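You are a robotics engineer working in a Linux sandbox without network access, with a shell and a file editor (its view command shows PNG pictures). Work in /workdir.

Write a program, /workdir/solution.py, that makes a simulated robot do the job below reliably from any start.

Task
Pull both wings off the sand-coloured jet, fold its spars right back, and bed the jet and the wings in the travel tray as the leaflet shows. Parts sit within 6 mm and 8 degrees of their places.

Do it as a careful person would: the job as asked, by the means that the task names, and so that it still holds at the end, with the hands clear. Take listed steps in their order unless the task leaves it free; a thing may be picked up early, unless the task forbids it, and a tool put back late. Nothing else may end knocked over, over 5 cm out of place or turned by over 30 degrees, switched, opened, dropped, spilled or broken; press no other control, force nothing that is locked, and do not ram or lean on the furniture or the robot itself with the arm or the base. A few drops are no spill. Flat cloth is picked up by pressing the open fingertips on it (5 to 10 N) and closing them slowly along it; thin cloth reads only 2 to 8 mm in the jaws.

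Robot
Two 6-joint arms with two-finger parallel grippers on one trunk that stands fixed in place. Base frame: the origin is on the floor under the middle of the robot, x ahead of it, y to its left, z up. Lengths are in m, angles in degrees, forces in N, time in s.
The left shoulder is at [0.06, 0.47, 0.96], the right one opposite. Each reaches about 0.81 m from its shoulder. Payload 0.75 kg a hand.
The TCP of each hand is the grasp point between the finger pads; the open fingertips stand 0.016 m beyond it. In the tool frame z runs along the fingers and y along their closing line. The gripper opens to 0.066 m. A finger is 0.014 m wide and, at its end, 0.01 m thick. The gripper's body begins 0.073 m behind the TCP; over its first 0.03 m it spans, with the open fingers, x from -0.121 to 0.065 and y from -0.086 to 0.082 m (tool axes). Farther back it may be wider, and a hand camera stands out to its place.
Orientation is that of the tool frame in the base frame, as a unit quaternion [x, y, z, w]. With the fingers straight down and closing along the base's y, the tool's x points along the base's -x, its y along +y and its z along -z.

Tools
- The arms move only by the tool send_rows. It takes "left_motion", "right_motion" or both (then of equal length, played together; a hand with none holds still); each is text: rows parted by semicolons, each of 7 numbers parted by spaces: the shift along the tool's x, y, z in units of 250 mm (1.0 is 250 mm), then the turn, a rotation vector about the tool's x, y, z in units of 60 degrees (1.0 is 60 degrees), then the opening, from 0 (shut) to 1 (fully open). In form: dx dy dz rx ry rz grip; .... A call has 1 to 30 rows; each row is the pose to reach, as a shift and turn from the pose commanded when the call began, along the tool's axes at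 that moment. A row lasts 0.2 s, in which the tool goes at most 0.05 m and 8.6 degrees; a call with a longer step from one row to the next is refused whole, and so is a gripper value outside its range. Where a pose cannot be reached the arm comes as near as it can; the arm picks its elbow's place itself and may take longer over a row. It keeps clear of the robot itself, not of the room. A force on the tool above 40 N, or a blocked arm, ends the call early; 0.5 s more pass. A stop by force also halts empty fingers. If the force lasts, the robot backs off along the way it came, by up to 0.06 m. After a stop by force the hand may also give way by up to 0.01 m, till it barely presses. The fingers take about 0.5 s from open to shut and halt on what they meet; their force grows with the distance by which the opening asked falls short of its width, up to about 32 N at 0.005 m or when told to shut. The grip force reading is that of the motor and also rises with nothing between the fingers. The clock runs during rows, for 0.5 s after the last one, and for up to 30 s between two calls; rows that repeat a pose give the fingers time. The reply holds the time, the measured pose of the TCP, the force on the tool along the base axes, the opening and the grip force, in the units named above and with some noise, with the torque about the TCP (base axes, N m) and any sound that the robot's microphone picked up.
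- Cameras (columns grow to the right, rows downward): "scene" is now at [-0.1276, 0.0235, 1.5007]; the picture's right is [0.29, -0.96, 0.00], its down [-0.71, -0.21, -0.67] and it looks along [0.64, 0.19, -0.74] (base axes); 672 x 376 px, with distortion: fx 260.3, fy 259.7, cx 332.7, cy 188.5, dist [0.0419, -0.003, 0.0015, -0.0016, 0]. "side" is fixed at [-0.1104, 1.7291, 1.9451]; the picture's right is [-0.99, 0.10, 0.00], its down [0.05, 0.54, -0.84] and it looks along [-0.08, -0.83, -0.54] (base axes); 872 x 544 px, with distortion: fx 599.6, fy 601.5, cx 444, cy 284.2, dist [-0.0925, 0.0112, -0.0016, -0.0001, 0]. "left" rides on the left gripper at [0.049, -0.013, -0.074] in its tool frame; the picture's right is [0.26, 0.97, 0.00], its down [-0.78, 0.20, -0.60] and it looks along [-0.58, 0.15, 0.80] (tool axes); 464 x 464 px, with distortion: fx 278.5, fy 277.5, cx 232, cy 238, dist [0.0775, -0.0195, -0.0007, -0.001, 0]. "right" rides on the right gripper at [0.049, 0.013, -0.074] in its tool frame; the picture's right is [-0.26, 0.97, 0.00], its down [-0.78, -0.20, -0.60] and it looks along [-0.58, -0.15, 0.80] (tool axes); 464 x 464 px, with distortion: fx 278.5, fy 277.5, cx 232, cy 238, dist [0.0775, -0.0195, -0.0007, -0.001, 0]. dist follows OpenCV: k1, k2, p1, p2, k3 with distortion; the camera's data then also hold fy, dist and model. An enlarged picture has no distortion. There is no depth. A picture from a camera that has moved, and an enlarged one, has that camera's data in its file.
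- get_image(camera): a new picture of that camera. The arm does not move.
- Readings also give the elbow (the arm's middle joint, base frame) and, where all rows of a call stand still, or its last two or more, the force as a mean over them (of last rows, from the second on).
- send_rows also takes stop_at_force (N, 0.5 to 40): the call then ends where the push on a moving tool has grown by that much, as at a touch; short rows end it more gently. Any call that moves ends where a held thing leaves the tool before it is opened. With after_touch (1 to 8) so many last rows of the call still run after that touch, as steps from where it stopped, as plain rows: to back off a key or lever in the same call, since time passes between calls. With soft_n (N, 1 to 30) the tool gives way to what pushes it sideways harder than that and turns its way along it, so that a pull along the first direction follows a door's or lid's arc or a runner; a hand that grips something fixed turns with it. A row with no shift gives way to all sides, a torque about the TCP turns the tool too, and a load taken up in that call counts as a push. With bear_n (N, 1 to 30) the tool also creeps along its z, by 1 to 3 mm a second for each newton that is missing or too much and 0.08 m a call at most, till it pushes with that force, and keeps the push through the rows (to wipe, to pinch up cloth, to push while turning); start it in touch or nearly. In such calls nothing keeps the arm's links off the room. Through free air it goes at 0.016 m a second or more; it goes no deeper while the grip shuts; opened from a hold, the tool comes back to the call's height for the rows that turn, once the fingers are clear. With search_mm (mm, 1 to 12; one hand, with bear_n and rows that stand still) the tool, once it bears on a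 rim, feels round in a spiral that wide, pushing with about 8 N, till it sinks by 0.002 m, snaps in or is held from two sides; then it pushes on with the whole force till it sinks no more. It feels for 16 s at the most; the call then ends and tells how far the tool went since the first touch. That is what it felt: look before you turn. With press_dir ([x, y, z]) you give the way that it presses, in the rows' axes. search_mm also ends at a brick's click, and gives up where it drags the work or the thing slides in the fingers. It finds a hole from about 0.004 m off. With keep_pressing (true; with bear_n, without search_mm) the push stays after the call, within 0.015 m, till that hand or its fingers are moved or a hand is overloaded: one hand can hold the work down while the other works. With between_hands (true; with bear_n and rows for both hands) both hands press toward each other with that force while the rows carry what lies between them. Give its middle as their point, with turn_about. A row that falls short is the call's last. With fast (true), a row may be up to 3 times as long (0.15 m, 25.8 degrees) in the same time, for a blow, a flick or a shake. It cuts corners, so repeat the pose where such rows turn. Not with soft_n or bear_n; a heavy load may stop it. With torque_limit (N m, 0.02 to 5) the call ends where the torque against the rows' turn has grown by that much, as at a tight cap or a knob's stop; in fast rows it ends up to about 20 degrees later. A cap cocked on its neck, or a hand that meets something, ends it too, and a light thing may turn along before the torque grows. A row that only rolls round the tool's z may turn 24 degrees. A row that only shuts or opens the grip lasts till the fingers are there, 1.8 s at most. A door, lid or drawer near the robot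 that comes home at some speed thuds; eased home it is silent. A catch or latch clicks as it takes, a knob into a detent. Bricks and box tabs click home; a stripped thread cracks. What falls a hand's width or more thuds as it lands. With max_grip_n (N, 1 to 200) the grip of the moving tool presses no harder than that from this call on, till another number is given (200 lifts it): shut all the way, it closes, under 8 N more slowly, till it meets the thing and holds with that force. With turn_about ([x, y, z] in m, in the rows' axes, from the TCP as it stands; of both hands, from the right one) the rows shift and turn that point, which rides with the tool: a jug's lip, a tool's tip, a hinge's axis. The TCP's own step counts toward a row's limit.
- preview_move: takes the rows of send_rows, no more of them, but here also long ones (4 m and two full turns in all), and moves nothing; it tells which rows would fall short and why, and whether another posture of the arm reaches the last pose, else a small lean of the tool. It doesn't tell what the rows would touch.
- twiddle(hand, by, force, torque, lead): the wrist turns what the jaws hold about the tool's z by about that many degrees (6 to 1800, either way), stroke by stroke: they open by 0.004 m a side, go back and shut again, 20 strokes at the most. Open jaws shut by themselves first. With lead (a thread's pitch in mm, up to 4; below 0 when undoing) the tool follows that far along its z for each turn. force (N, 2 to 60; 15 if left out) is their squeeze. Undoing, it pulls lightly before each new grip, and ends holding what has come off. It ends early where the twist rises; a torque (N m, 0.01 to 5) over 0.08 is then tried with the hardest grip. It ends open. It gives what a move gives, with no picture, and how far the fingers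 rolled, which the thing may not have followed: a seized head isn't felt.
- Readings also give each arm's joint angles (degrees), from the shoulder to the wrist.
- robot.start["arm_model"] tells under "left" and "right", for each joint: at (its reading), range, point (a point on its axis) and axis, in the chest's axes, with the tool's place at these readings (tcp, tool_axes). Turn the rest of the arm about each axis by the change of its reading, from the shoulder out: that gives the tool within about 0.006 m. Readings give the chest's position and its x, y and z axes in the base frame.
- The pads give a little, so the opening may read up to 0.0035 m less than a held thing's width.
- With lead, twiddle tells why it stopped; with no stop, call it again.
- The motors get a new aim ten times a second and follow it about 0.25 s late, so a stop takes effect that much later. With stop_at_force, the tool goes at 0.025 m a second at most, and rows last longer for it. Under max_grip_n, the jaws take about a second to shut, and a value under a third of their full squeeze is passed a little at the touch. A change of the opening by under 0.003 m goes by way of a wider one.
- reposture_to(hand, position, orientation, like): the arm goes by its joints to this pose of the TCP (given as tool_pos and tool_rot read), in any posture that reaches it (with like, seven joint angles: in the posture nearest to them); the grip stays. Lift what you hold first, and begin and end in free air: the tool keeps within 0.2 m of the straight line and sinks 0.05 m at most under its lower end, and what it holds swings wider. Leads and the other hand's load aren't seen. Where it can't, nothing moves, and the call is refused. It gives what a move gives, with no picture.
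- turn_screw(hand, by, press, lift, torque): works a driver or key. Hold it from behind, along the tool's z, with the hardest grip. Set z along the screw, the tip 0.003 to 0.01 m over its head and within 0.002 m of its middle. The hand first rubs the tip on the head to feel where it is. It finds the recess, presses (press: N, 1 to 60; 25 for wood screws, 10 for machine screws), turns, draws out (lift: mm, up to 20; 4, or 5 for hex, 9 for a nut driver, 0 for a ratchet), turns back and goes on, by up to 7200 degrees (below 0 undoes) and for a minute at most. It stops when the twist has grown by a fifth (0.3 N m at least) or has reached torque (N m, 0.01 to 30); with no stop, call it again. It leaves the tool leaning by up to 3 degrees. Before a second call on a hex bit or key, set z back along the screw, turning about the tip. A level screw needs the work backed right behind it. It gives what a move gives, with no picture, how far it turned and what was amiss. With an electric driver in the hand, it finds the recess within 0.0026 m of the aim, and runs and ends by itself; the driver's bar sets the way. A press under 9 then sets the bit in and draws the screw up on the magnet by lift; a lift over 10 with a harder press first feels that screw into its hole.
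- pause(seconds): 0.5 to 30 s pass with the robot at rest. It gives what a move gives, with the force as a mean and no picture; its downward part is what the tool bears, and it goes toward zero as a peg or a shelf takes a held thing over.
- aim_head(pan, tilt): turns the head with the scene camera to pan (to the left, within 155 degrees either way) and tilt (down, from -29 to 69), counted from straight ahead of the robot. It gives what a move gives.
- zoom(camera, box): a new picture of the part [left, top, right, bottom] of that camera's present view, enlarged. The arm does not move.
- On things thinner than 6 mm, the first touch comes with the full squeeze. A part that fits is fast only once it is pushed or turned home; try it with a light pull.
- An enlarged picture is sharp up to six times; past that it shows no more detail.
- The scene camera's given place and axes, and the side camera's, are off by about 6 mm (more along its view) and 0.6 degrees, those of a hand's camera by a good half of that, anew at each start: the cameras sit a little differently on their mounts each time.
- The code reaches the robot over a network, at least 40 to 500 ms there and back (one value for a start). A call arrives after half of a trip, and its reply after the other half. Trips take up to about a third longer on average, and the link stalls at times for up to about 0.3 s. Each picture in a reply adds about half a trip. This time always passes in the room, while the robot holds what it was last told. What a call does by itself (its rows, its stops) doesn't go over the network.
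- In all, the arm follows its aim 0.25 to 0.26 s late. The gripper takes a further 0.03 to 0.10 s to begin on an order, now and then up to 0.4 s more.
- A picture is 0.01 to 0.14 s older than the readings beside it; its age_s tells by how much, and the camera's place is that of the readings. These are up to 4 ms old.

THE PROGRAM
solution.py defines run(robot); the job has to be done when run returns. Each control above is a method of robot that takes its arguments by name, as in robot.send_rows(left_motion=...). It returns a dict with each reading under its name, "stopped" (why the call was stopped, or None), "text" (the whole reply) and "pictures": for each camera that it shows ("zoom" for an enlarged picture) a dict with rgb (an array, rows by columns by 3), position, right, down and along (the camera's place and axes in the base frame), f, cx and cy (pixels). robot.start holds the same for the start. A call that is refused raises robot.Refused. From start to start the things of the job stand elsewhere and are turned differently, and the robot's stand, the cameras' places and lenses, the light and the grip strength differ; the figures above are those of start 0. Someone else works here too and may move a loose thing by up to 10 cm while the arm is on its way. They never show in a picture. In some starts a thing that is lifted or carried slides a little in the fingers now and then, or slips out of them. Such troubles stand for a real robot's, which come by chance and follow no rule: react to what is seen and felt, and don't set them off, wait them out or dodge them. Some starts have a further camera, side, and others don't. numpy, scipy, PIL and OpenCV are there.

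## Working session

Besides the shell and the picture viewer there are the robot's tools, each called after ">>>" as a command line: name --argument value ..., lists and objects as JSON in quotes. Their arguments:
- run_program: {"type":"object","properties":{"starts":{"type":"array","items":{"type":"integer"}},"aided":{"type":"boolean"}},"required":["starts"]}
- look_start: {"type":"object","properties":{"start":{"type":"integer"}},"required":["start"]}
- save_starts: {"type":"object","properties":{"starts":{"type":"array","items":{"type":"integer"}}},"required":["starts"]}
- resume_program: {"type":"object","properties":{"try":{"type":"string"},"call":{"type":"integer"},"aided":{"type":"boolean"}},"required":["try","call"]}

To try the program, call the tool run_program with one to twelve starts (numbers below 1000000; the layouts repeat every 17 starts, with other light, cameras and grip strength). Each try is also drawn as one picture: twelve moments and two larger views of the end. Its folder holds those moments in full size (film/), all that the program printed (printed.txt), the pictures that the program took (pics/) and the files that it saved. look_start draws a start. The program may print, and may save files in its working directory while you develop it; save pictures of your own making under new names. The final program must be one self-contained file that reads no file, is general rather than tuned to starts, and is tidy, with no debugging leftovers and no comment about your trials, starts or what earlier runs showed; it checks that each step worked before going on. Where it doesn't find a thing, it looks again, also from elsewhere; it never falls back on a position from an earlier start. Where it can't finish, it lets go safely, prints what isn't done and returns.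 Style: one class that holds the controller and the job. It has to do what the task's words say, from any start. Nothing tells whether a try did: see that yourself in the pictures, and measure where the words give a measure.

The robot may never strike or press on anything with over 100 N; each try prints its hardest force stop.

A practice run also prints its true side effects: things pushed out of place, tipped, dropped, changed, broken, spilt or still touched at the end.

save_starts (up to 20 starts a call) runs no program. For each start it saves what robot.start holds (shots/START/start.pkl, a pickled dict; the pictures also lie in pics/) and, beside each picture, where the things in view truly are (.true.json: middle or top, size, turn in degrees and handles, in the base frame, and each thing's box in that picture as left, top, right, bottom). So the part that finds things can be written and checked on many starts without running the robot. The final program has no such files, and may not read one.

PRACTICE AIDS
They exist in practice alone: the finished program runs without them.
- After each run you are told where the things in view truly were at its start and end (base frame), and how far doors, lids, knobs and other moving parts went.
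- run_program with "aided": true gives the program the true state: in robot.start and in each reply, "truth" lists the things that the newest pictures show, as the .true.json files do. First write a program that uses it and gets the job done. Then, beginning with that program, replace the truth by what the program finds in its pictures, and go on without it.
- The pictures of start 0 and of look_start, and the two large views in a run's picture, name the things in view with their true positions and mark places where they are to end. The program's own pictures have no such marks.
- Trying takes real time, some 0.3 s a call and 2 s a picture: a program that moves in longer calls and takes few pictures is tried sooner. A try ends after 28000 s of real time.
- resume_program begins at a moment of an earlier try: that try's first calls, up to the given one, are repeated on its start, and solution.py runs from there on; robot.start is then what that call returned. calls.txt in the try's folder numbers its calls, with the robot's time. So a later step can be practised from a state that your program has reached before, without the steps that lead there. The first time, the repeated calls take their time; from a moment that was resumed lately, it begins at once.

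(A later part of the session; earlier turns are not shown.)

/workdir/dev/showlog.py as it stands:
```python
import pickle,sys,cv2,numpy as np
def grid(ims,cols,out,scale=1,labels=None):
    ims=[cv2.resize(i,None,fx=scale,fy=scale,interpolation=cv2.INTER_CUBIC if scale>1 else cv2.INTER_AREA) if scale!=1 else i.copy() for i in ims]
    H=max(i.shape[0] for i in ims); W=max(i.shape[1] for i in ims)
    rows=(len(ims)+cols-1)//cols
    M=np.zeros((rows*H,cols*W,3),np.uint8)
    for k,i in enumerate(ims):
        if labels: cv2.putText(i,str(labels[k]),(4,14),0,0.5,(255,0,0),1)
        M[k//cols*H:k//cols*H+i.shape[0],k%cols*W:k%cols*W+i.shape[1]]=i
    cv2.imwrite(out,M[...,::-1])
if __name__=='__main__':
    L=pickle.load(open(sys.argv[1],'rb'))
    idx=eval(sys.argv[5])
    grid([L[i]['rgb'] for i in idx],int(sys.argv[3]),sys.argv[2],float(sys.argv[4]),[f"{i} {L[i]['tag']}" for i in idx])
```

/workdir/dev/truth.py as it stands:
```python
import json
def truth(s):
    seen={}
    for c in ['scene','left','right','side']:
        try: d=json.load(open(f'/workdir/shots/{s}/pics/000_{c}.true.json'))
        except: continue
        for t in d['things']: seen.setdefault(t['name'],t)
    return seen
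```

View /workdir/v/a.png

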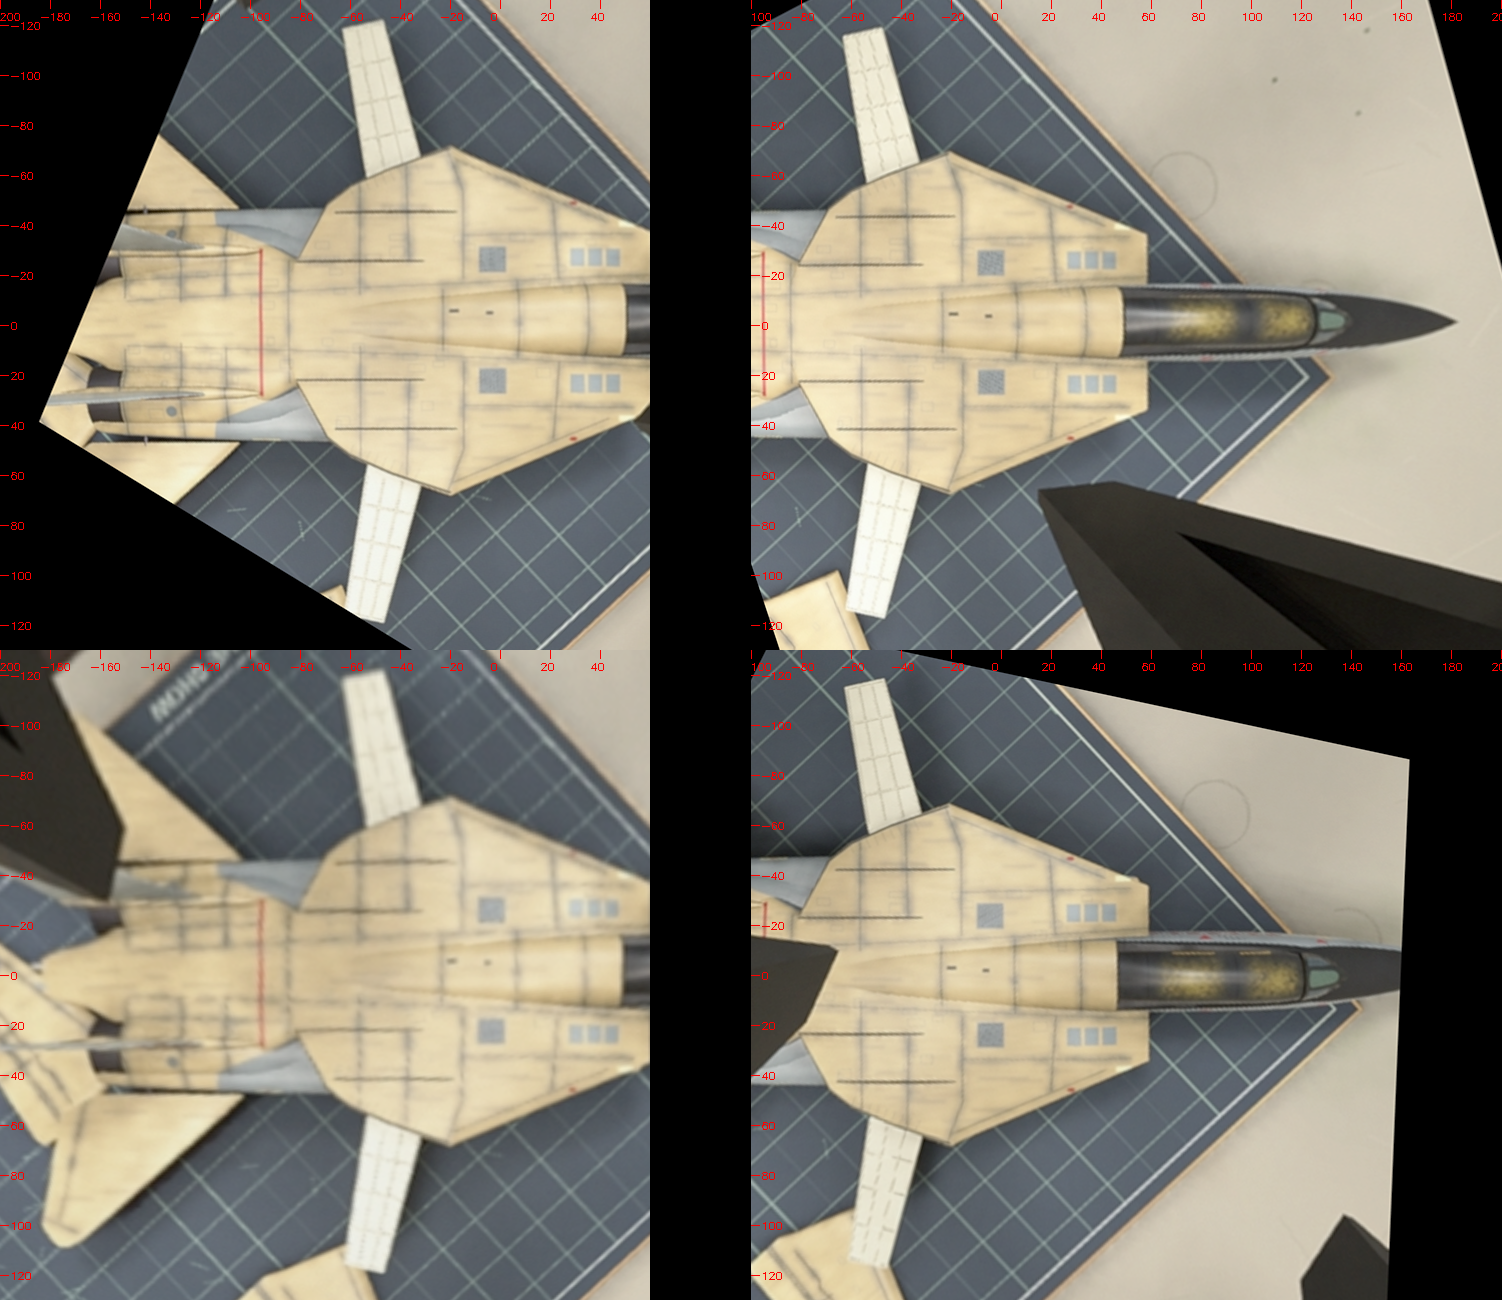

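```bash
mkdir -p /workdir/src; cd /workdir/src; cat > 00_head.py <<'E'
"""Pack the model jet: wings off, spars back, jet and wings into the travel tray.

Lengths are in millimetres and poses are 4 x 4 matrices. The working frame is the board's: its
origin lies in the middle of the cutting mat, x points away from the robot, y to its left, z up.
Every picture is registered to the mat's grid and the tray, which also calibrates the arm that
took it. The parts are found and followed by matching their outlines in these pictures.
"""
from itertools import product
from types import SimpleNamespace as Record

import cv2
import numpy as np
from scipy.ndimage import gaussian_filter1d
from scipy.spatial import ConvexHull
from scipy.spatial.transform import Rotation

UP = np.array([0.0, 0.0, 1.0])


# ---------------------------------------------------------------- poses

def shift(x=0.0, y=0.0, z=0.0):
    pose = np.eye(4)
    pose[:3, 3] = x, y, z
    return pose


def turn(axis, degrees):
    pose = np.eye(4)
    i, j = {"x": (1, 2), "y": (2, 0), "z": (0, 1)}[axis]
    pose[i, i] = pose[j, j] = np.cos(np.radians(degrees))
    pose[j, i] = np.sin(np.radians(degrees))
    pose[i, j] = -pose[j, i]
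    return pose


def frame(axes, origin):
    pose = np.eye(4)
    pose[:3, :3], pose[:3, 3] = axes, origin
    return pose


def inverse(pose):
    return frame(pose[:3, :3].T, -pose[:3, 3] @ pose[:3, :3])


def place(pose, points):
    return np.asarray(points, float) @ pose[:3, :3].T + pose[:3, 3]


def unit(vectors):
    return vectors / (np.linalg.norm(vectors, axis=-1, keepdims=True) + 1e-12)


def nudge(pose, step):
    """Shift a pose by step[:3] and turn it about its own origin by step[3:] (degrees)."""
    spin = Rotation.from_rotvec(step[3:], degrees=True).as_matrix()
    return frame(spin @ pose[:3, :3], pose[:3, 3] + step[:3])


def gap(start, goal):
    """The step that nudges start onto goal."""
    spin = Rotation.from_matrix(goal[:3, :3] @ start[:3, :3].T).as_rotvec(degrees=True)
    return np.r_[goal[:3, 3] - start[:3, 3], spin]


def apart(start, goal):
    """Distance and angle between two poses."""
    return np.linalg.norm(gap(start, goal).reshape(2, 3), axis=1)


def heading(pose):
    return np.degrees(np.arctan2(pose[1, 0], pose[0, 0]))


def lean(pose):
    """How far a pose's z axis is from the vertical."""
    return np.degrees(np.arccos(min(1.0, abs(pose[2, 2]))))


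# ---------------------------------------------------------------- the arms

UPPER_ARM, FOREARM, WRIST, ELBOW_SET = 305.94, 300.0, 200.0, 11.31
JOINT_LOW = np.array([-120, -90, 26, -110, 8, -168])
JOINT_HIGH = np.array([120, 66, 165, 110, 122, 168])
FULL_OPENING, FINGERTIP = 66.0, 16.0
DOWN = turn("y", 180)

# Spread of an arm's unknown errors: its foot's pose, joint zeros, tool shift and joint slack.
ARM_SPREAD = np.r_[8, 8, 8, 0.3, 0.3, 0.7, 0.7, 1, 1.2, 3, 3, 3, 3, 2, 2,
                   0.12, 0.2, 0.2, 0.4, 0.4, 0.4]


def forward(joints):
    """The tool's pose, seen from the shoulder."""
    waist, shoulder, elbow, roll, pitch, twist = joints
    return (turn("z", waist) @ turn("y", shoulder + ELBOW_SET) @ shift(z=UPPER_ARM)
            @ turn("y", elbow - ELBOW_SET) @ shift(z=FOREARM)
            @ turn("z", roll) @ turn("y", pitch) @ turn("z", twist) @ shift(z=WRIST))


def backward(pose):
    """The joints for a tool pose seen from the shoulder; out of reach, the arm is stretched."""
    x, y, z = pose[:3, 3] - WRIST * pose[:3, 2]
    span = np.sqrt(x * x + y * y + z * z)
    bend = np.arccos(np.clip((span ** 2 - UPPER_ARM ** 2 - FOREARM ** 2)
                             / (2 * UPPER_ARM * FOREARM), -1, 1))
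    rise = np.arctan2(np.hypot(x, y), z) - np.arctan2(FOREARM * np.sin(bend),
                                                      UPPER_ARM + FOREARM * np.cos(bend))
    waist, rise, bend = np.degrees([np.arctan2(y, x), rise, bend])
    rest = (turn("z", waist) @ turn("y", rise + bend)).T[:3, :3] @ pose[:3, :3]
    wrist = np.degrees([np.arctan2(rest[1, 2], rest[0, 2]), np.arccos(np.clip(rest[2, 2], -1, 1)),
                        np.arctan2(rest[2, 1], -rest[2, 0])])
    return np.r_[waist, rise - ELBOW_SET, bend + ELBOW_SET, wrist]


# ---------------------------------------------------------------- shapes

def edges(chain, channel, spacing=5.0, closed=False, inside=None, facing=None):
    """Samples along a chain of edges. The channel is brighter on the chain's left, seen from
    above, or on the side of the point inside; with facing, the chain shows from that side only."""
    chain = np.array(list(chain) + list(chain[:1]) * closed, float)
    points, tangents = [], []
    for start, end in zip(chain[:-1], chain[1:]):
        count = max(1, round(np.linalg.norm(end - start) / spacing))
        points.append(start + np.outer((np.arange(count) + 0.5) / count, end - start))
        tangents.append(np.tile(unit(end - start), (count, 1)))
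    points, tangents = np.vstack(points), np.vstack(tangents)
    inward = np.cross(UP, tangents) if inside is None else unit(np.array(inside) - points)
    return Record(channel=channel, points=points, tangents=tangents, inward=inward,
                  facing=np.zeros_like(points) + (0 if facing is None else facing))


def merged(groups):
    """Join edge samples into one group for each channel."""
    return [Record(channel=channel, **{key: np.vstack([vars(group)[key] for group in groups
                                                       if group.channel == channel])
                                       for key in ("points", "tangents", "inward", "facing")})
            for channel in sorted({group.channel for group in groups})]


def moved(pose, groups):
    axes = pose[:3, :3].T
    return [Record(channel=group.channel, points=place(pose, group.points),
                   tangents=group.tangents @ axes, inward=group.inward @ axes,
                   facing=group.facing @ axes) for group in groups]


def solid(corners):
    """A convex solid: its corners, its face planes and points spread over its skin."""
    corners = np.array(corners, float)
    hull = ConvexHull(corners)
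    skin = []
    for triangle in corners[hull.simplices]:
        count = int(np.linalg.norm(triangle - np.roll(triangle, 1, 0), axis=1).max() / 4) + 1
        a, b = np.triu_indices(count + 1)
        skin.append(np.c_[a, b - a, count - b] @ triangle / count)
    skin = np.vstack(skin)
    skin = skin[np.unique(np.round(skin / 3.5), axis=0, return_index=True)[1]]
    return Record(corners=corners, planes=np.unique(hull.equations.round(4), axis=0),
                  skin=np.vstack([skin, corners]))


def prism(outline, bottom, top):
    return solid([(x, y, z) for x, y in outline for z in (bottom, top)])


def block(xs, ys, zs):
    return solid(list(product(xs, ys, zs)))


def rectangle(xs, ys, z):
    return [(xs[0], ys[0], z), (xs[1], ys[0], z), (xs[1], ys[1], z), (xs[0], ys[1], z)]


def depth(solids, points):
    """How far points lie outside the nearest of some solids (below zero: inside)."""
    return np.min([(points @ each.planes[:, :3].T + each.planes[:, 3]).max(-1)
                   for each in solids], axis=0)


def hidden(solids, points, eye, margin):
    """Which points the solids, grown by the margin, hide from the eye."""
    result = np.zeros(len(points), bool)
    rays = eye - points
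    start = 7.0 / np.linalg.norm(rays, axis=1)
    for each in solids:
        height = points @ each.planes[:, :3].T + each.planes[:, 3] - margin
        slope = rays @ each.planes[:, :3].T + 1e-9
        crossing = -height / slope
        enter = np.where(slope < 0, crossing, -np.inf).max(1)
        leave = np.where(slope > 0, crossing, np.inf).min(1)
        result |= np.maximum(enter, start) < np.minimum(leave, 1)
    return result


MIRROR = np.diag([-1.0, 1, 1, 1])


def both_sides(solids):
    return solids + [solid(place(MIRROR, each.corners)) for each in solids]

E
cat > 10_models.py <<'E'

# The cutting mat.
MAT = np.array([168.0, 428.0])
GRID = merged([edges([(x, -410, 0), (x, 410, 0)], "line", 12) for x in [*range(-150, 151, 20), 162]]
              + [edges([(-150, y, 0), (150, y, 0)], "line", 12)
                 for y in [*range(-410, 411, 20), -422, 422]])

# The tray, about its middle on the mat. The jet's nose and the wings' tips point along its y.
TRAY = np.array([123.0, 205.0])
TRAY_FLOOR, TRAY_RIM, BED_HEIGHT = 7.0, 27.0, 18.0
BED_OUTLINE = [(97.8, 66.5), (103.4, 196.5), (77.5, 182.5), (37.5, 80.2), (77.5, 65.0)]
TRAY_SOLIDS = (
    [block((-123, 123), (-205, 205), (0, TRAY_FLOOR)), block((-13, 13), (74, 100), (0, 14))]
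    + [block((-123, 123), (end * 201, end * 205), (0, TRAY_RIM)) for end in (-1, 1)]
    + both_sides([block((119, 123), (-205, 205), (0, TRAY_RIM)),
                  block((32, 108), (88, 96.5), (0, BED_HEIGHT)),
                  block((60, 110), (159, 167.5), (0, BED_HEIGHT))]
                 + [block((x - 3, x + 3), (y - 3, y + 3), (0, 25)) for x, y in
                    ((35.5, 92.3), (104.8, 92.3), (63.2, 163.2), (106.9, 163.2), (60.7, 67))]))


def tray_edges():
    half = [edges([(x, y, TRAY_FLOOR) for x, y in BED_OUTLINE], "light", 4, closed=True),
            edges([(119, 201, TRAY_FLOOR), (119, -201, TRAY_FLOOR)], "warm", 8, facing=(-1, 0, 0)),
            edges([(119, 201, TRAY_RIM), (119, -201, TRAY_RIM)], "warm", 8, facing=(1, 0, 0)),
            edges([(123, -205, TRAY_RIM), (123, 205, TRAY_RIM)], "light", 8, facing=(-1, 0, 0))]
    for end in (-1, 1):
        for y, z, side, channel in ((201, TRAY_FLOOR, -1, "warm"), (201, TRAY_RIM, 1, "warm"),
                                    (205, TRAY_RIM, -1, "light")):
            half.append(edges([(0, end * y, z), (119, end * y, z)], channel, 8,
                              inside=(60, end * (203 + 1e4 * (203 - y)), z),
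                              facing=(0, end * side, 0)))
    return merged(half + moved(MIRROR, half))


TRAY_EDGES = tray_edges()

# The jet, about the middle of its footprint: x to starboard, y forward.
DECK = [(24, -81, 54), (45.5, -69, 51), (52, -61, 51), (68, -20, 51), (35, 59, 50), (16, 59, 50)]
TAILPLANE = [(48, -160, 44), (55, -171, 44), (100, -184, 42), (108, -178, 42), (107, -169, 42),
             (48, -105, 44)]
JET_SOLIDS = (
    [solid([(side * x, y, z) for side in (-1, 1) for x, y, top in DECK[1:5] for z in (42, top + 2)]),
     solid([(side * x, y, z) for side in (-1, 1) for x, y, z in
            ((47, -160, 24), (47, -160, 47), (47, -60, 52), (40, -60, 20), (35, 50, 22),
             (35, 50, 45), (10, -186, 44), (10, -186, 38))]),
     solid([(side * x, y, z) for side in (-1, 1) for x, y, z in
            ((6, -55, 53), (15, 47, 52), (8, 47, 64), (6, 85, 69), (6, 118, 65), (15, 125, 45),
             (15, 47, 35), (10, 47, 28), (10, 125, 28), (8, 160, 44), (8, 160, 30), (1, 190, 33))]),
     block((-5, 5), (80, 94), (0, 30))]
    + both_sides([solid([(x, y, z + rise) for x, y, z in TAILPLANE for rise in (-1.5, 1.5)]),
                  solid([(x + side, y, z) for side in (-2, 2) for x, y, z in
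                         ((30, -100, 50), (30, -165, 46), (35, -190, 100), (35, -168, 100))]),
                  block((46, 55), (-68, -48), (0, 40))]))


def jet_edges():
    half = [edges(DECK, "warm", 4), edges(TAILPLANE, "warm", 4),
            edges([(11, 47, 60), (0, 47, 64)], "warm", 4),
            edges(rectangle((19, 29), (-8, 2), 53)[::-1], "warm", 4, closed=True),
            edges(rectangle((20, 27), (27, 47), 52)[::-1], "warm", 4, closed=True)]
    return merged(half + moved(MIRROR, half))


JET_EDGES = jet_edges()

# The starboard spar, about its pivot; it folds by turning clockwise.
SPAR_PIVOT, SPAR_FOLD = (56.0, -43.0, 47.0), 48.0
SPAR = [(2, -9.5), (62, -19.5), (64, -3.5), (8, 11.5)]
SPAR_SOLID = prism(SPAR, -2, 2)
SPAR_EDGES = [edges([(x, y, 1.5) for x, y in SPAR], "light", 3)]

# The starboard wing, about its middle, in the jet's axes. Its edges are sharp.
WING = [(-64.5, -27.3), (65.5, -32.5), (57.0, -11.5), (51.8, -7.0), (-50.5, 32.5), (-65.3, -7.0)]
WING_SOLID = prism(WING, -2.5, 2.5)
WING_ON_JET = (120.0, -56.0, 47.0)


def hand_solids(opening):
    """The two fingers, then the gripper's body with its camera, in the tool's frame."""
    section = ((FINGERTIP, -7, 7, 8), (-14, -16, 12, 16), (-73, -40, 22, 36))
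    shapes = [[(x, side * (opening / 2 + y), z) for z, back, front, thickness in section
               for x in (back, front) for y in (0, thickness)] for side in (-1, 1)]
    shapes.append(list(product((-121, 65), (-86, 86), (-73, -190))))
    return [Record(corners=np.array(corners, float),
                   planes=np.unique(ConvexHull(corners).equations.round(4), axis=0))
            for corners in shapes]


def finger_edges(opening):
    """The fingers' outline as the hand's camera sees it, in the tool's frame."""
    groups = []
    for side in (-1, 1):
        def at(x, y, z):
            return x, side * (opening / 2 + y), z
        inside = at(0, 6, -5)
        groups += [edges([at(3.5, 0, 16), at(-3.5, 0, 16)], "dark", 1.5, inside=inside),
                   edges([at(-5.6, 0.2, 14), at(-18.5, 3.8, -22)], "dark", 3, inside=inside),
                   edges([at(5.3, 2.9, 13.7), at(10.6, 14.4, -12.5)], "dark", 3, inside=inside)]
    return merged(groups)

E
cat > 20_vision.py <<'E'

# ---------------------------------------------------------------- pictures

def read_view(picture):
    """A picture with its lens, its camera's reported pose and the channels that are matched."""
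    left, _, right = np.linalg.svd(np.array([picture[key] for key in ("right", "down", "along")]).T)
    rgb = picture["rgb"].astype(np.float32)
    red, green, blue = cv2.split(rgb)
    blueness = cv2.GaussianBlur((blue - red) / (red + green + blue + 30), (0, 0), 1.5)
    soft = cv2.GaussianBlur(green, (0, 0), 1.0)
    ground = cv2.morphologyEx(rgb, cv2.MORPH_OPEN, np.ones((9, 9)))
    ground = cv2.GaussianBlur(ground, (0, 0), 1.5)
    mat = cv2.erode((ground[..., 2] - ground[..., 0]) / (ground.sum(2) + 30), np.ones((5, 5))) > 0.03
    floor = cv2.morphologyEx(soft, cv2.MORPH_OPEN, np.ones((9, 9)))
    return Record(rgb=rgb, size=np.array(rgb.shape[1::-1]), mat=mat, blueness=blueness, screens=[],
                  pose=frame(left @ right, 1000 * np.array(picture["position"])),
                  focus=np.array([picture["f"], picture.get("fy", picture["f"])]),
                  middle=np.array([picture["cx"], picture["cy"]]),
                  bend=np.array(picture.get("dist", [0.0] * 5), float),
                  line=np.minimum((soft - floor) / (floor + 15), 0.6) * mat,
                  light=green / 150, dark=-np.log(rgb.mean(2) + 8) / 2,
                  warm=((red + green) / 2 - blue) / 70)


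def project(view, points):
    local = place(inverse(view.pose), points)
    x, y = np.moveaxis(local[..., :2] / np.maximum(local[..., 2:], 1.0), -1, 0)
    k1, k2, p1, p2, _ = view.bend
    r2 = np.minimum(x * x + y * y, 2.2)
    grow = 1 + k1 * r2 + k2 * r2 * r2
    return np.stack([x * grow + 2 * p1 * x * y + p2 * (r2 + 2 * x * x),
                     y * grow + 2 * p2 * x * y + p1 * (r2 + 2 * y * y)], -1) * view.focus + view.middle


def rays(view, pixels):
    flat = (np.reshape(pixels, (-1, 1, 2)) - view.middle) / view.focus
    flat = cv2.undistortPoints(flat, np.eye(3), view.bend)[:, 0]
    return unit(np.c_[flat, np.ones(len(flat))] @ view.pose[:3, :3].T)


def sample(image, pixels):
    flat = pixels.reshape(-1, 2).astype(np.float32)
    padded = np.pad(flat, ((0, -len(flat) % 1000), (0, 0))).reshape(-1, 1000, 2)
    values = cv2.remap(image, padded, None, cv2.INTER_LINEAR)
    return values.reshape(-1, *image.shape[2:])[:len(flat)].reshape(pixels.shape[:-1] + image.shape[2:])


def plan_points(middle, half, height, cell):
    """A square raster of points at one height; its columns run along x and its rows along y."""
    xs, ys = (np.arange(-reach, reach + 1e-6, cell) + centre for centre, reach in zip(middle, half))
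    return np.stack([*np.meshgrid(xs, ys), np.full((len(ys), len(xs)), float(height))], -1)


def shown(view, points, screens=(), margin=1.5):
    """Which points are in the picture and behind none of the screens, given as (pose, solids)."""
    pixels = project(view, points)
    seen = ((pixels > 3) & (pixels < view.size - 4)).all(1)
    seen &= (points - view.pose[:3, 3]) @ view.pose[:3, 2] > 20
    for pose, solids in [*view.screens, *screens]:
        into = inverse(pose)
        seen[seen] = ~hidden(solids, place(into, points[seen]), place(into, view.pose[:3, 3]), margin)
    return seen


def visible(view, groups, pose, screens=(), margin=1.5):
    """The samples of a model at this pose that the view shows, in the model's frame."""
    result = []
    for group, there in zip(groups, moved(pose, groups)):
        keep = ((view.pose[:3, 3] - there.points) * there.facing).sum(1) >= 0
        keep[keep] = shown(view, there.points[keep], screens, margin)
        if keep.any():
            result.append(Record(channel=group.channel, **{
                key: vars(group)[key][keep] for key in ("points", "tangents", "inward", "facing")}))
    return result


def match(view, group, reach):
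    """Look across each edge sample, up to reach (mm), for its edge in the picture. Gives the
    planes through the camera in which the edges lie, their strengths and the mm in a pixel."""
    pixels = project(view, group.points)
    along = unit(project(view, group.points + group.tangents) - pixels)
    across = along[:, ::-1] * (-1, 1)
    sideways = ((project(view, group.points + group.inward) - pixels) * across).sum(1)
    across *= np.where(sideways < 0, -1, 1)[:, None]
    grain = (group.points - view.pose[:3, 3]) @ view.pose[:3, 2] / view.focus[0]
    limit = np.maximum(reach / grain, 2.0)
    if group.channel == "line":
        limit = np.minimum(limit, 9 * np.abs(sideways))
    steps = np.arange(-np.ceil(limit.max()) - 2, np.ceil(limit.max()) + 2.1, 0.5)
    line = pixels[:, None] + across[:, None] * steps[:, None]
    profile = sum(sample(vars(view)[group.channel], line + along[:, None] * k) for k in (-1.5, 0, 1.5))
    if group.channel == "line":
        answer = gaussian_filter1d(profile, 1, axis=1) * (np.abs(sideways) > 0.4)[:, None]
    else:
        answer = gaussian_filter1d(profile, 2, axis=1, order=1) * 3
    peaks = (answer >= np.roll(answer, 1, 1)) & (answer > np.roll(answer, -1, 1))
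    nearness = 1 - 0.5 * (steps / limit[:, None]) ** 2
    worth = np.minimum(answer, 0.6 + 0.2 * answer) * peaks * nearness * (nearness > 0.5)
    best = np.clip(worth.argmax(1), 1, len(steps) - 2)
    before, peak, after = (answer[np.arange(len(best)), best + k] for k in (-1, 0, 1))
    offset = steps[best] + np.clip(0.25 * (after - before) / (2 * peak - before - after + 1e-9), -1, 1)
    found = pixels + across * offset[:, None]
    planes = unit(np.cross(rays(view, found), rays(view, found + along)))
    return planes, np.clip((peak - 0.1) / 0.2, 0, 1) * (worth.max(1) > 0), grain


def align(pose, sightings, prior, spread, reaches):
    """Fit a model's pose to its visible edges in some views, given as (view, samples) pairs.
    Gives the pose, what the pictures tell of it (an information matrix) and each sample's fit."""
    belief = np.linalg.inv(spread)
    told, support = np.zeros((6, 6)), np.zeros(0)
    for reach in reaches:
        found = [(own.points, np.broadcast_to(view.pose[:3, 3], own.points.shape),
                  *match(view, there, reach))
                 for view, groups in sightings for own, there in zip(groups, moved(pose, groups))]
        if not found:
            break
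        points, eyes, planes, strength, grain = (np.concatenate(column) for column in zip(*found))
        noise = np.hypot(0.5, 0.6 * grain)
        for _ in range(4):
            there = place(pose, points)
            miss = ((there - eyes) * planes).sum(1)
            slopes = np.c_[planes, np.radians(np.cross(there - pose[:3, 3], planes))]
            weight = strength / (1 + (miss / np.maximum(reach / 3, noise)) ** 2) ** 2
            weight = weight / noise ** 2 * min(0.5, 40 / (strength.sum() + 1))
            told = (slopes * weight[:, None]).T @ slopes
            pull = slopes.T @ (weight * miss) + belief @ gap(prior, pose)
            pose = nudge(pose, -np.linalg.solve(told + belief, pull))
        support = strength * np.exp(-0.5 * (miss / (1.5 * noise)) ** 2)
    return Record(pose=pose, told=told, support=support,
                  score=support.mean() if len(support) else 0.0)


def grid_turn(view):
    """The turn of a camera (a rotation vector) that makes the lines on the mat square."""
    ends = cv2.createLineSegmentDetector().detect(view.rgb[..., 1].astype(np.uint8))[0]
    ends = np.zeros((0, 2, 2)) if ends is None else ends.reshape(-1, 2, 2).astype(float)
    length = np.linalg.norm(ends[:, 0] - ends[:, 1], axis=1)
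    keep = (length > 12) & (sample(view.blueness, ends.mean(1)) > 0.03) if len(ends) else []
    if np.sum(keep) < 15:
        return None
    planes = unit(np.cross(rays(view, ends[keep, 0]), rays(view, ends[keep, 1])))
    length = length[keep]
    trials = Rotation.from_rotvec(list(product(np.arange(-10, 10.1), repeat=3)), degrees=True)
    miss = np.abs(trials.as_matrix()[:, :2] @ planes.T).min(1)
    best = trials[int((np.exp(-0.5 * (miss / 0.015) ** 2) @ length).argmax())]
    for _ in range(8):
        turned = best.apply(planes)
        axes = np.eye(3)[np.abs(turned[:, :2]).argmin(1)]
        miss, slopes = (turned * axes).sum(1), np.cross(turned, axes)
        weighted = slopes.T * length * np.exp(-0.5 * (miss / 0.01) ** 2)
        best = Rotation.from_rotvec(-np.linalg.solve(weighted @ slopes + 0.1 * np.eye(3),
                                                     weighted @ miss)) * best
    return best.as_rotvec(degrees=True)

E
cd ../dev; cat > st.py <<'E'
import pickle,numpy as np,cv2
from vis import Cam
from kin import rz
np.set_printoptions(precision=2, suppress=True, linewidth=200)
for s in (0,1,2,3,5,7,9,11,12,13,14,15):
    L=pickle.load(open(f'../runs/009_start{s}/log.pkl','rb')); o=str(s)
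    for i in (2,12,len(L)-1):
        f=cv2.blur(L[i]['rgb'].astype(float),(3,3)).reshape(-1,3); b=(f[:,2]-f[:,0])/(f.sum(1)+30)
        m=np.median(f[b>0.04],0); w=f[(b<-0.09)&(f[:,1]>140)&(f[:,1]>.82*f[:,0])]
        t=f[(np.abs(b+0.03)<0.04)&(f[:,1]>130)]
        o+=' | %s mat %s sand %s rest %s'%(L[i]['cam'][0],m.astype(int),np.median(w,0).astype(int),np.median(t,0).astype(int))
    print(o)
E
python3 st.py
```

```text
0 | s mat [ 79  89 103] sand [232 209 162] rest [196 188 172] | l mat [ 81  91 105] sand [222 199 156] rest [212 203 186] | r mat [ 75  85 100] sand [185 157 124] rest [202 195 180]
1 | s mat [ 85  96 109] sand [235 212 163] rest [207 198 178] | l mat [ 90 100 112] sand [241 220 170] rest [234 226 203] | r mat [79 88 99] sand [174 150 110] rest [204 196 175]Traceback (most recent call last):
  File "/workdir/dev/st.py", line 8, in <module>
    f=cv2.blur(L[i]['rgb'].astype(float),(3,3)).reshape(-1,3); b=(f[:,2]-f[:,0])/(f.sum(1)+30)
               ~^^^
IndexError: list index out of range
```

```bash
cd /workdir/dev; sed -i 's/for i in (2,12,len(L)-1):/for i in (2,min(12,len(L)-1),len(L)-1):/' st.py; python3 st.py 2>&1 | grep -v Warn | cut -c1-200; python3 - <<'E'
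import pickle
for s in (0,1,2,3,5,7,9,11,12,13,14,15):
    L=pickle.load(open(f'/workdir/runs/009_start{s}/log.pkl','rb')); print(s,[l['cam'][0] for l in L[12:]],end=' ')
E
```

```text
0 | s mat [ 79  89 103] sand [232 209 162] rest [196 188 172] | l mat [ 81  91 105] sand [222 199 156] rest [212 203 186] | r mat [ 75  85 100] sand [185 157 124] rest [202 195 180]
1 | s mat [ 85  96 109] sand [235 212 163] rest [207 198 178] | l mat [ 90 100 112] sand [241 220 170] rest [234 226 203] | r mat [79 88 99] sand [174 150 110] rest [204 196 175]
2 | s mat [ 77  87 105] sand [224 202 161] rest [193 185 175] | r mat [75 81 95] sand [181 154 125] rest [194 181 166] | r mat [75 81 95] sand [181 154 125] rest [194 181 166]
3 | s mat [ 93 105 120] sand [215 190 148] rest [224 217 197] | l mat [ 85  99 113] sand [194 179 136] rest [215 215 197] | r mat [ 88 101 119] sand [186 161 123] rest [226 222 208]
5 | s mat [ 78  88 103] sand [220 199 154] rest [191 183 168] | l mat [ 81  89 102] sand [232 207 163] rest [213 202 186] | r mat [ 77  89 106] sand [181 155 120] rest [193 189 180]
7 | s mat [ 89  99 114] sand [237 215 169] rest [217 207 188] | l mat [75 83 95] sand [201 179 141] rest [199 190 172] | r mat [ 81  89 100] sand [185 159 119] rest [204 193 172]
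9 | s mat [86 89 98] sand [232 197 152] rest [241 219 198] | r mat [64 70 81] sand [175 149 120] rest [168 158 140] | r mat [64 70 81] sand [175 149 120] rest [168 158 140]
11 | s mat [67 76 89] sand [204 183 141] rest [172 165 150] | r mat [ 77  90 105] sand [192 178 141] rest [202 200 188] | r mat [71 83 98] sand [171 149 111] rest [188 186 176]
12 | s mat [ 75  86 103] sand [221 201 160] rest [189 183 172] | l mat [70 80 95] sand [197 177 143] rest [179 172 162] | r mat [71 83 99] sand [169 148 112] rest [179 178 170]
13 | s mat [ 82  95 113] sand [200 180 141] rest [198 195 182] | l mat [ 83  93 107] sand [222 198 158] rest [207 196 179] | r mat [ 94 103 121] sand [194 167 130] rest [231 220 206]
14 | s mat [ 78  90 106] sand [227 208 162] rest [191 188 174] | l mat [72 79 89] sand [209 182 142] rest [193 179 162] | r mat [76 79 89] sand [179 150 119] rest [244 223 199]
15 | s mat [ 69  80 101] sand [216 196 159] rest [177 173 169] | r mat [69 75 86] sand [171 153 121] rest [197 196 191] | r mat [70 76 87] sand [171 151 120] rest [187 185 182]
0 ['l', 'l', 'r', 'r'] 1 ['l', 'l', 'r', 'r'] 2 [] 3 ['l', 'r', 'r'] 5 ['l', 'l', 'r', 'r'] 7 ['l', 'l', 'r', 'r'] 9 [] 11 ['r', 'r'] 12 ['l', 'l', 'r', 'r'] 13 ['l', 'l', 'r', 'r'] 14 ['l', 'l', 'r', 'r'] 15 ['r', 'r'] 
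```

```bash
cd /workdir/src; python3 - <<'E'
s=open('20_vision.py').read()
a=s.index('def read_view'); b=s.index('def project')
s=s[:a]+'''def read_view(picture):
    """A picture with its lens and its camera's reported pose."""
    left, _, right = np.linalg.svd(np.array([picture[key] for key in ("right", "down", "along")]).T)
    return Record(rgb=picture["rgb"].astype(np.float32), screens=[],
                  size=np.array(picture["rgb"].shape[1::-1]),
                  pose=frame(left @ right, 1000 * np.array(picture["position"])),
                  focus=np.array([picture["f"], picture.get("fy", picture["f"])]),
                  middle=np.array([picture["cx"], picture["cy"]]),
                  bend=np.array(picture.get("dist", [0.0] * 5), float))


def colour_gains(view):
    """The gains that give the mat its own colour, or None where too little of it shows."""
    points = plan_points((0, 210), (160, 210), 0, 8).reshape(-1, 3)
    colours = sample(cv2.blur(view.rgb, (3, 3)), project(view, points[shown(view, points)]))
    colours = colours[colours.min(1) > 45]
    if len(colours) < 300:
        return None
    blueness = colours[:, 2] / colours[:, 0]
    return MAT_COLOUR / np.median(colours[blueness > np.percentile(blueness, 95) - 0.2], axis=0)


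def develop(view, gains):
    """Work out the channels in which edges are looked for."""
    rgb = view.rgb * np.float32(gains)
    red, green, blue = cv2.split(rgb)
    soft = cv2.GaussianBlur(green, (0, 0), 1.0)
    floor = cv2.morphologyEx(soft, cv2.MORPH_OPEN, np.ones((9, 9)))
    view.blueness = cv2.GaussianBlur((blue - red) / (red + green + blue + 30), (0, 0), 1.5)
    view.mat = cv2.erode(cv2.morphologyEx(view.blueness, cv2.MORPH_CLOSE, np.ones((5, 5))),
                         np.ones((5, 5))) > 0.045
    view.line = np.minimum(1.5 * (soft - floor) / (floor + 15), 0.8) * view.mat
    view.light, view.dark = green / 150, -np.log(rgb.mean(2) + 8) / 2
    view.warm = ((red + green) / 2 - blue) / 70


'''+s[b:]
s=s.replace('''    flat = pixels.reshape(-1, 2).astype(np.float32)
    padded = np.pad(flat, ((0, -len(flat) % 1000), (0, 0))).reshape(-1, 1000, 2)
''','''    flat = pixels.reshape(-1, 2).astype(np.float32)
    padded = np.pad(flat, ((0, 1000 - len(flat) % 1000), (0, 0))).reshape(-1, 1000, 2)
''')
s+='''
def grid_shift(view, spread, tray):
    """The shift of a camera that puts the grid's lines, and all that is blue, on the mat."""
    points = np.vstack([group.points for group in visible(view, GRID, np.eye(4), tray)] or [UP])
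    points = points[::len(points) // 400 + 1]
    limits = np.clip(np.ceil(1.75 * np.sqrt(np.diag(spread))) * 2, 4, 30)
    trials = np.array(list(product(*(np.arange(-limit, limit + 1, 2) for limit in limits))))
    odds = -0.5 * (trials @ np.linalg.inv(spread + 4 * np.eye(3)) * trials).sum(1)
    trials, odds = trials[odds > -8], odds[odds > -8]
    lines = cv2.GaussianBlur(view.line, (0, 0), 1.0)
    fit = np.concatenate([sample(lines, project(view, points - part[:, None])).mean(1)
                          for part in np.array_split(trials, len(trials) // 1000 + 1)])
    worth = np.log(fit + 1e-3) + 0.03 * odds
    rows, columns = np.nonzero(view.mat[::4, ::4])
    looks = rays(view, 4.0 * np.c_[columns, rows])
    best = np.argsort(-worth)[:150]
    for index in best:
        eye = view.pose[:3, 3] + trials[index]
        spots = eye - looks * eye[2] / looks[:, 2:]
        astray = (np.abs(spots[:, :2]) > MAT).any(1) & (np.abs(spots[:, :2]) < MAT + 40).all(1)
        for pose, _ in tray:
            astray |= (np.abs(place(inverse(pose), spots)[:, :2]) < TRAY).all(1)
        worth[index] -= 6 * astray.mean()
    return trials[best[worth[best].argmax()]]


def paint(shapes, half, cell, ground=0.0):
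    """A plan of some outlines, each given with its value, about the origin."""
    plan = np.full((2 * int(half[1] / cell) + 1, 2 * int(half[0] / cell) + 1), ground, np.float32)
    for outline, value in shapes:
        corners = np.array(outline, float)[:, :2] / cell + np.array(plan.shape[::-1]) // 2
        cv2.fillPoly(plan, [np.round(corners * 16).astype(np.int32)], value, shift=4)
    return plan


def find_board(view):
    """The board's rough pose in a wide view whose camera is given in the robot's base frame."""
    middle, half, cell = np.array([520, 0]), np.array([420, 720]), 6
    shapes = [(rectangle((-168, 168), (-428, 428), 0), -0.35),
              (rectangle((-143, 103), (-420, -10), 0), 0.5),
              (rectangle((-133, 93), (-410, -20), 0), -0.1)]
    best = (-1.0, None)
    for height in range(640, 861, 10):
        plan = sample(np.clip(view.warm, -0.4, 0.4), project(view, plan_points(middle, half, height, cell)))
        for angle in range(-12, 13, 3):
            pattern = paint([(place(turn("z", angle), outline), value) for outline, value in shapes],
                            MAT + 30, cell, 0.3)
            _, score, _, corner = cv2.minMaxLoc(cv2.matchTemplate(plan, pattern, cv2.TM_CCOEFF_NORMED))
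            spot = middle - half + cell * (np.array(corner) + np.array(pattern.shape[::-1]) // 2)
            best = max(best, (score, shift(*spot, height) @ turn("z", angle)), key=lambda pair: pair[0])
    return best

'''
open('20_vision.py','w').write(s)
s=open('10_models.py').read()
s=s.replace('MAT = np.array([168.0, 428.0])\n','MAT, MAT_COLOUR = np.array([168.0, 428.0]), np.array([79.0, 89.0, 104.0])\n')
open('10_models.py','w').write(s)
E
cat > ../dev/lib.py <<'E'
import glob,pickle,sys,time,json
for f in sorted(glob.glob('/workdir/src/[0-8]*.py')): pass
_src=''.join(open(f).read() for f in sorted(glob.glob('/workdir/src/[0-8]*.py')))
open('/tmp/sol.py','w').write(_src); exec(compile(_src,'/tmp/sol.py','exec'))
np.set_printoptions(precision=2, suppress=True, linewidth=200)
from showlog import grid
def things(t): return {x['name']:x for x in (t if isinstance(t,list) else t['things'])}
def overlay(view,items,S=1,gamma=0.8):
    im=(255*(np.clip(view.rgb,0,255)/255)**gamma).astype(np.uint8)
    if S!=1: im=cv2.resize(im,None,fx=S,fy=S,interpolation=cv2.INTER_CUBIC)
    for groups,pose,col in items:
        for g in groups:
            for u in project(view,place(pose,g.points)): cv2.circle(im,tuple(np.round(((u+.5)*S-.5)*16).astype(int)),14,col,-1,cv2.LINE_AA,4)
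    return im
E
cd ../dev; cat > t13.py <<'E'
from lib import *
from truth import truth
for s in (0,1,2,3,5,7,9,11,12,13,14,15):
    L=pickle.load(open(f'../runs/009_start{s}/log.pkl','rb'))
    v=read_view(L[0]); develop(v,np.ones(3)); t=time.time(); sc,B=find_board(v)
    print(s,round(sc,2),B[:3,3]-np.array(truth(s)['travel board']['centre'])*1e3-[0,0,3],heading(B),round(time.time()-t,2))
E
python3 t13.py
```

```text
0 0.53 [ 3. -6. 10.] 0.0 0.89
1 0.57 [-1.  8.  0.] 0.0 0.9
2 0.45 [-5.  0. 10.] 0.0 0.88
3 0.56 [17. -8.  0.] 0.0 0.88
5 0.51 [ 3. 12.  0.] 0.0 0.89
7 0.55 [15. 24. 10.] 0.0 0.88
9 0.56 [13. 14. 20.] 0.0 0.89
11 0.48 [-3.  2. 20.] 0.0 0.89
12 0.5 [-7. 14. 10.] 0.0 0.89
13 0.51 [11. 14.  0.] 0.0 0.83
14 0.52 [-3.  0. 20.] 0.0 0.62
15 0.4 [-27.  10.  30.] 0.0 0.62
```

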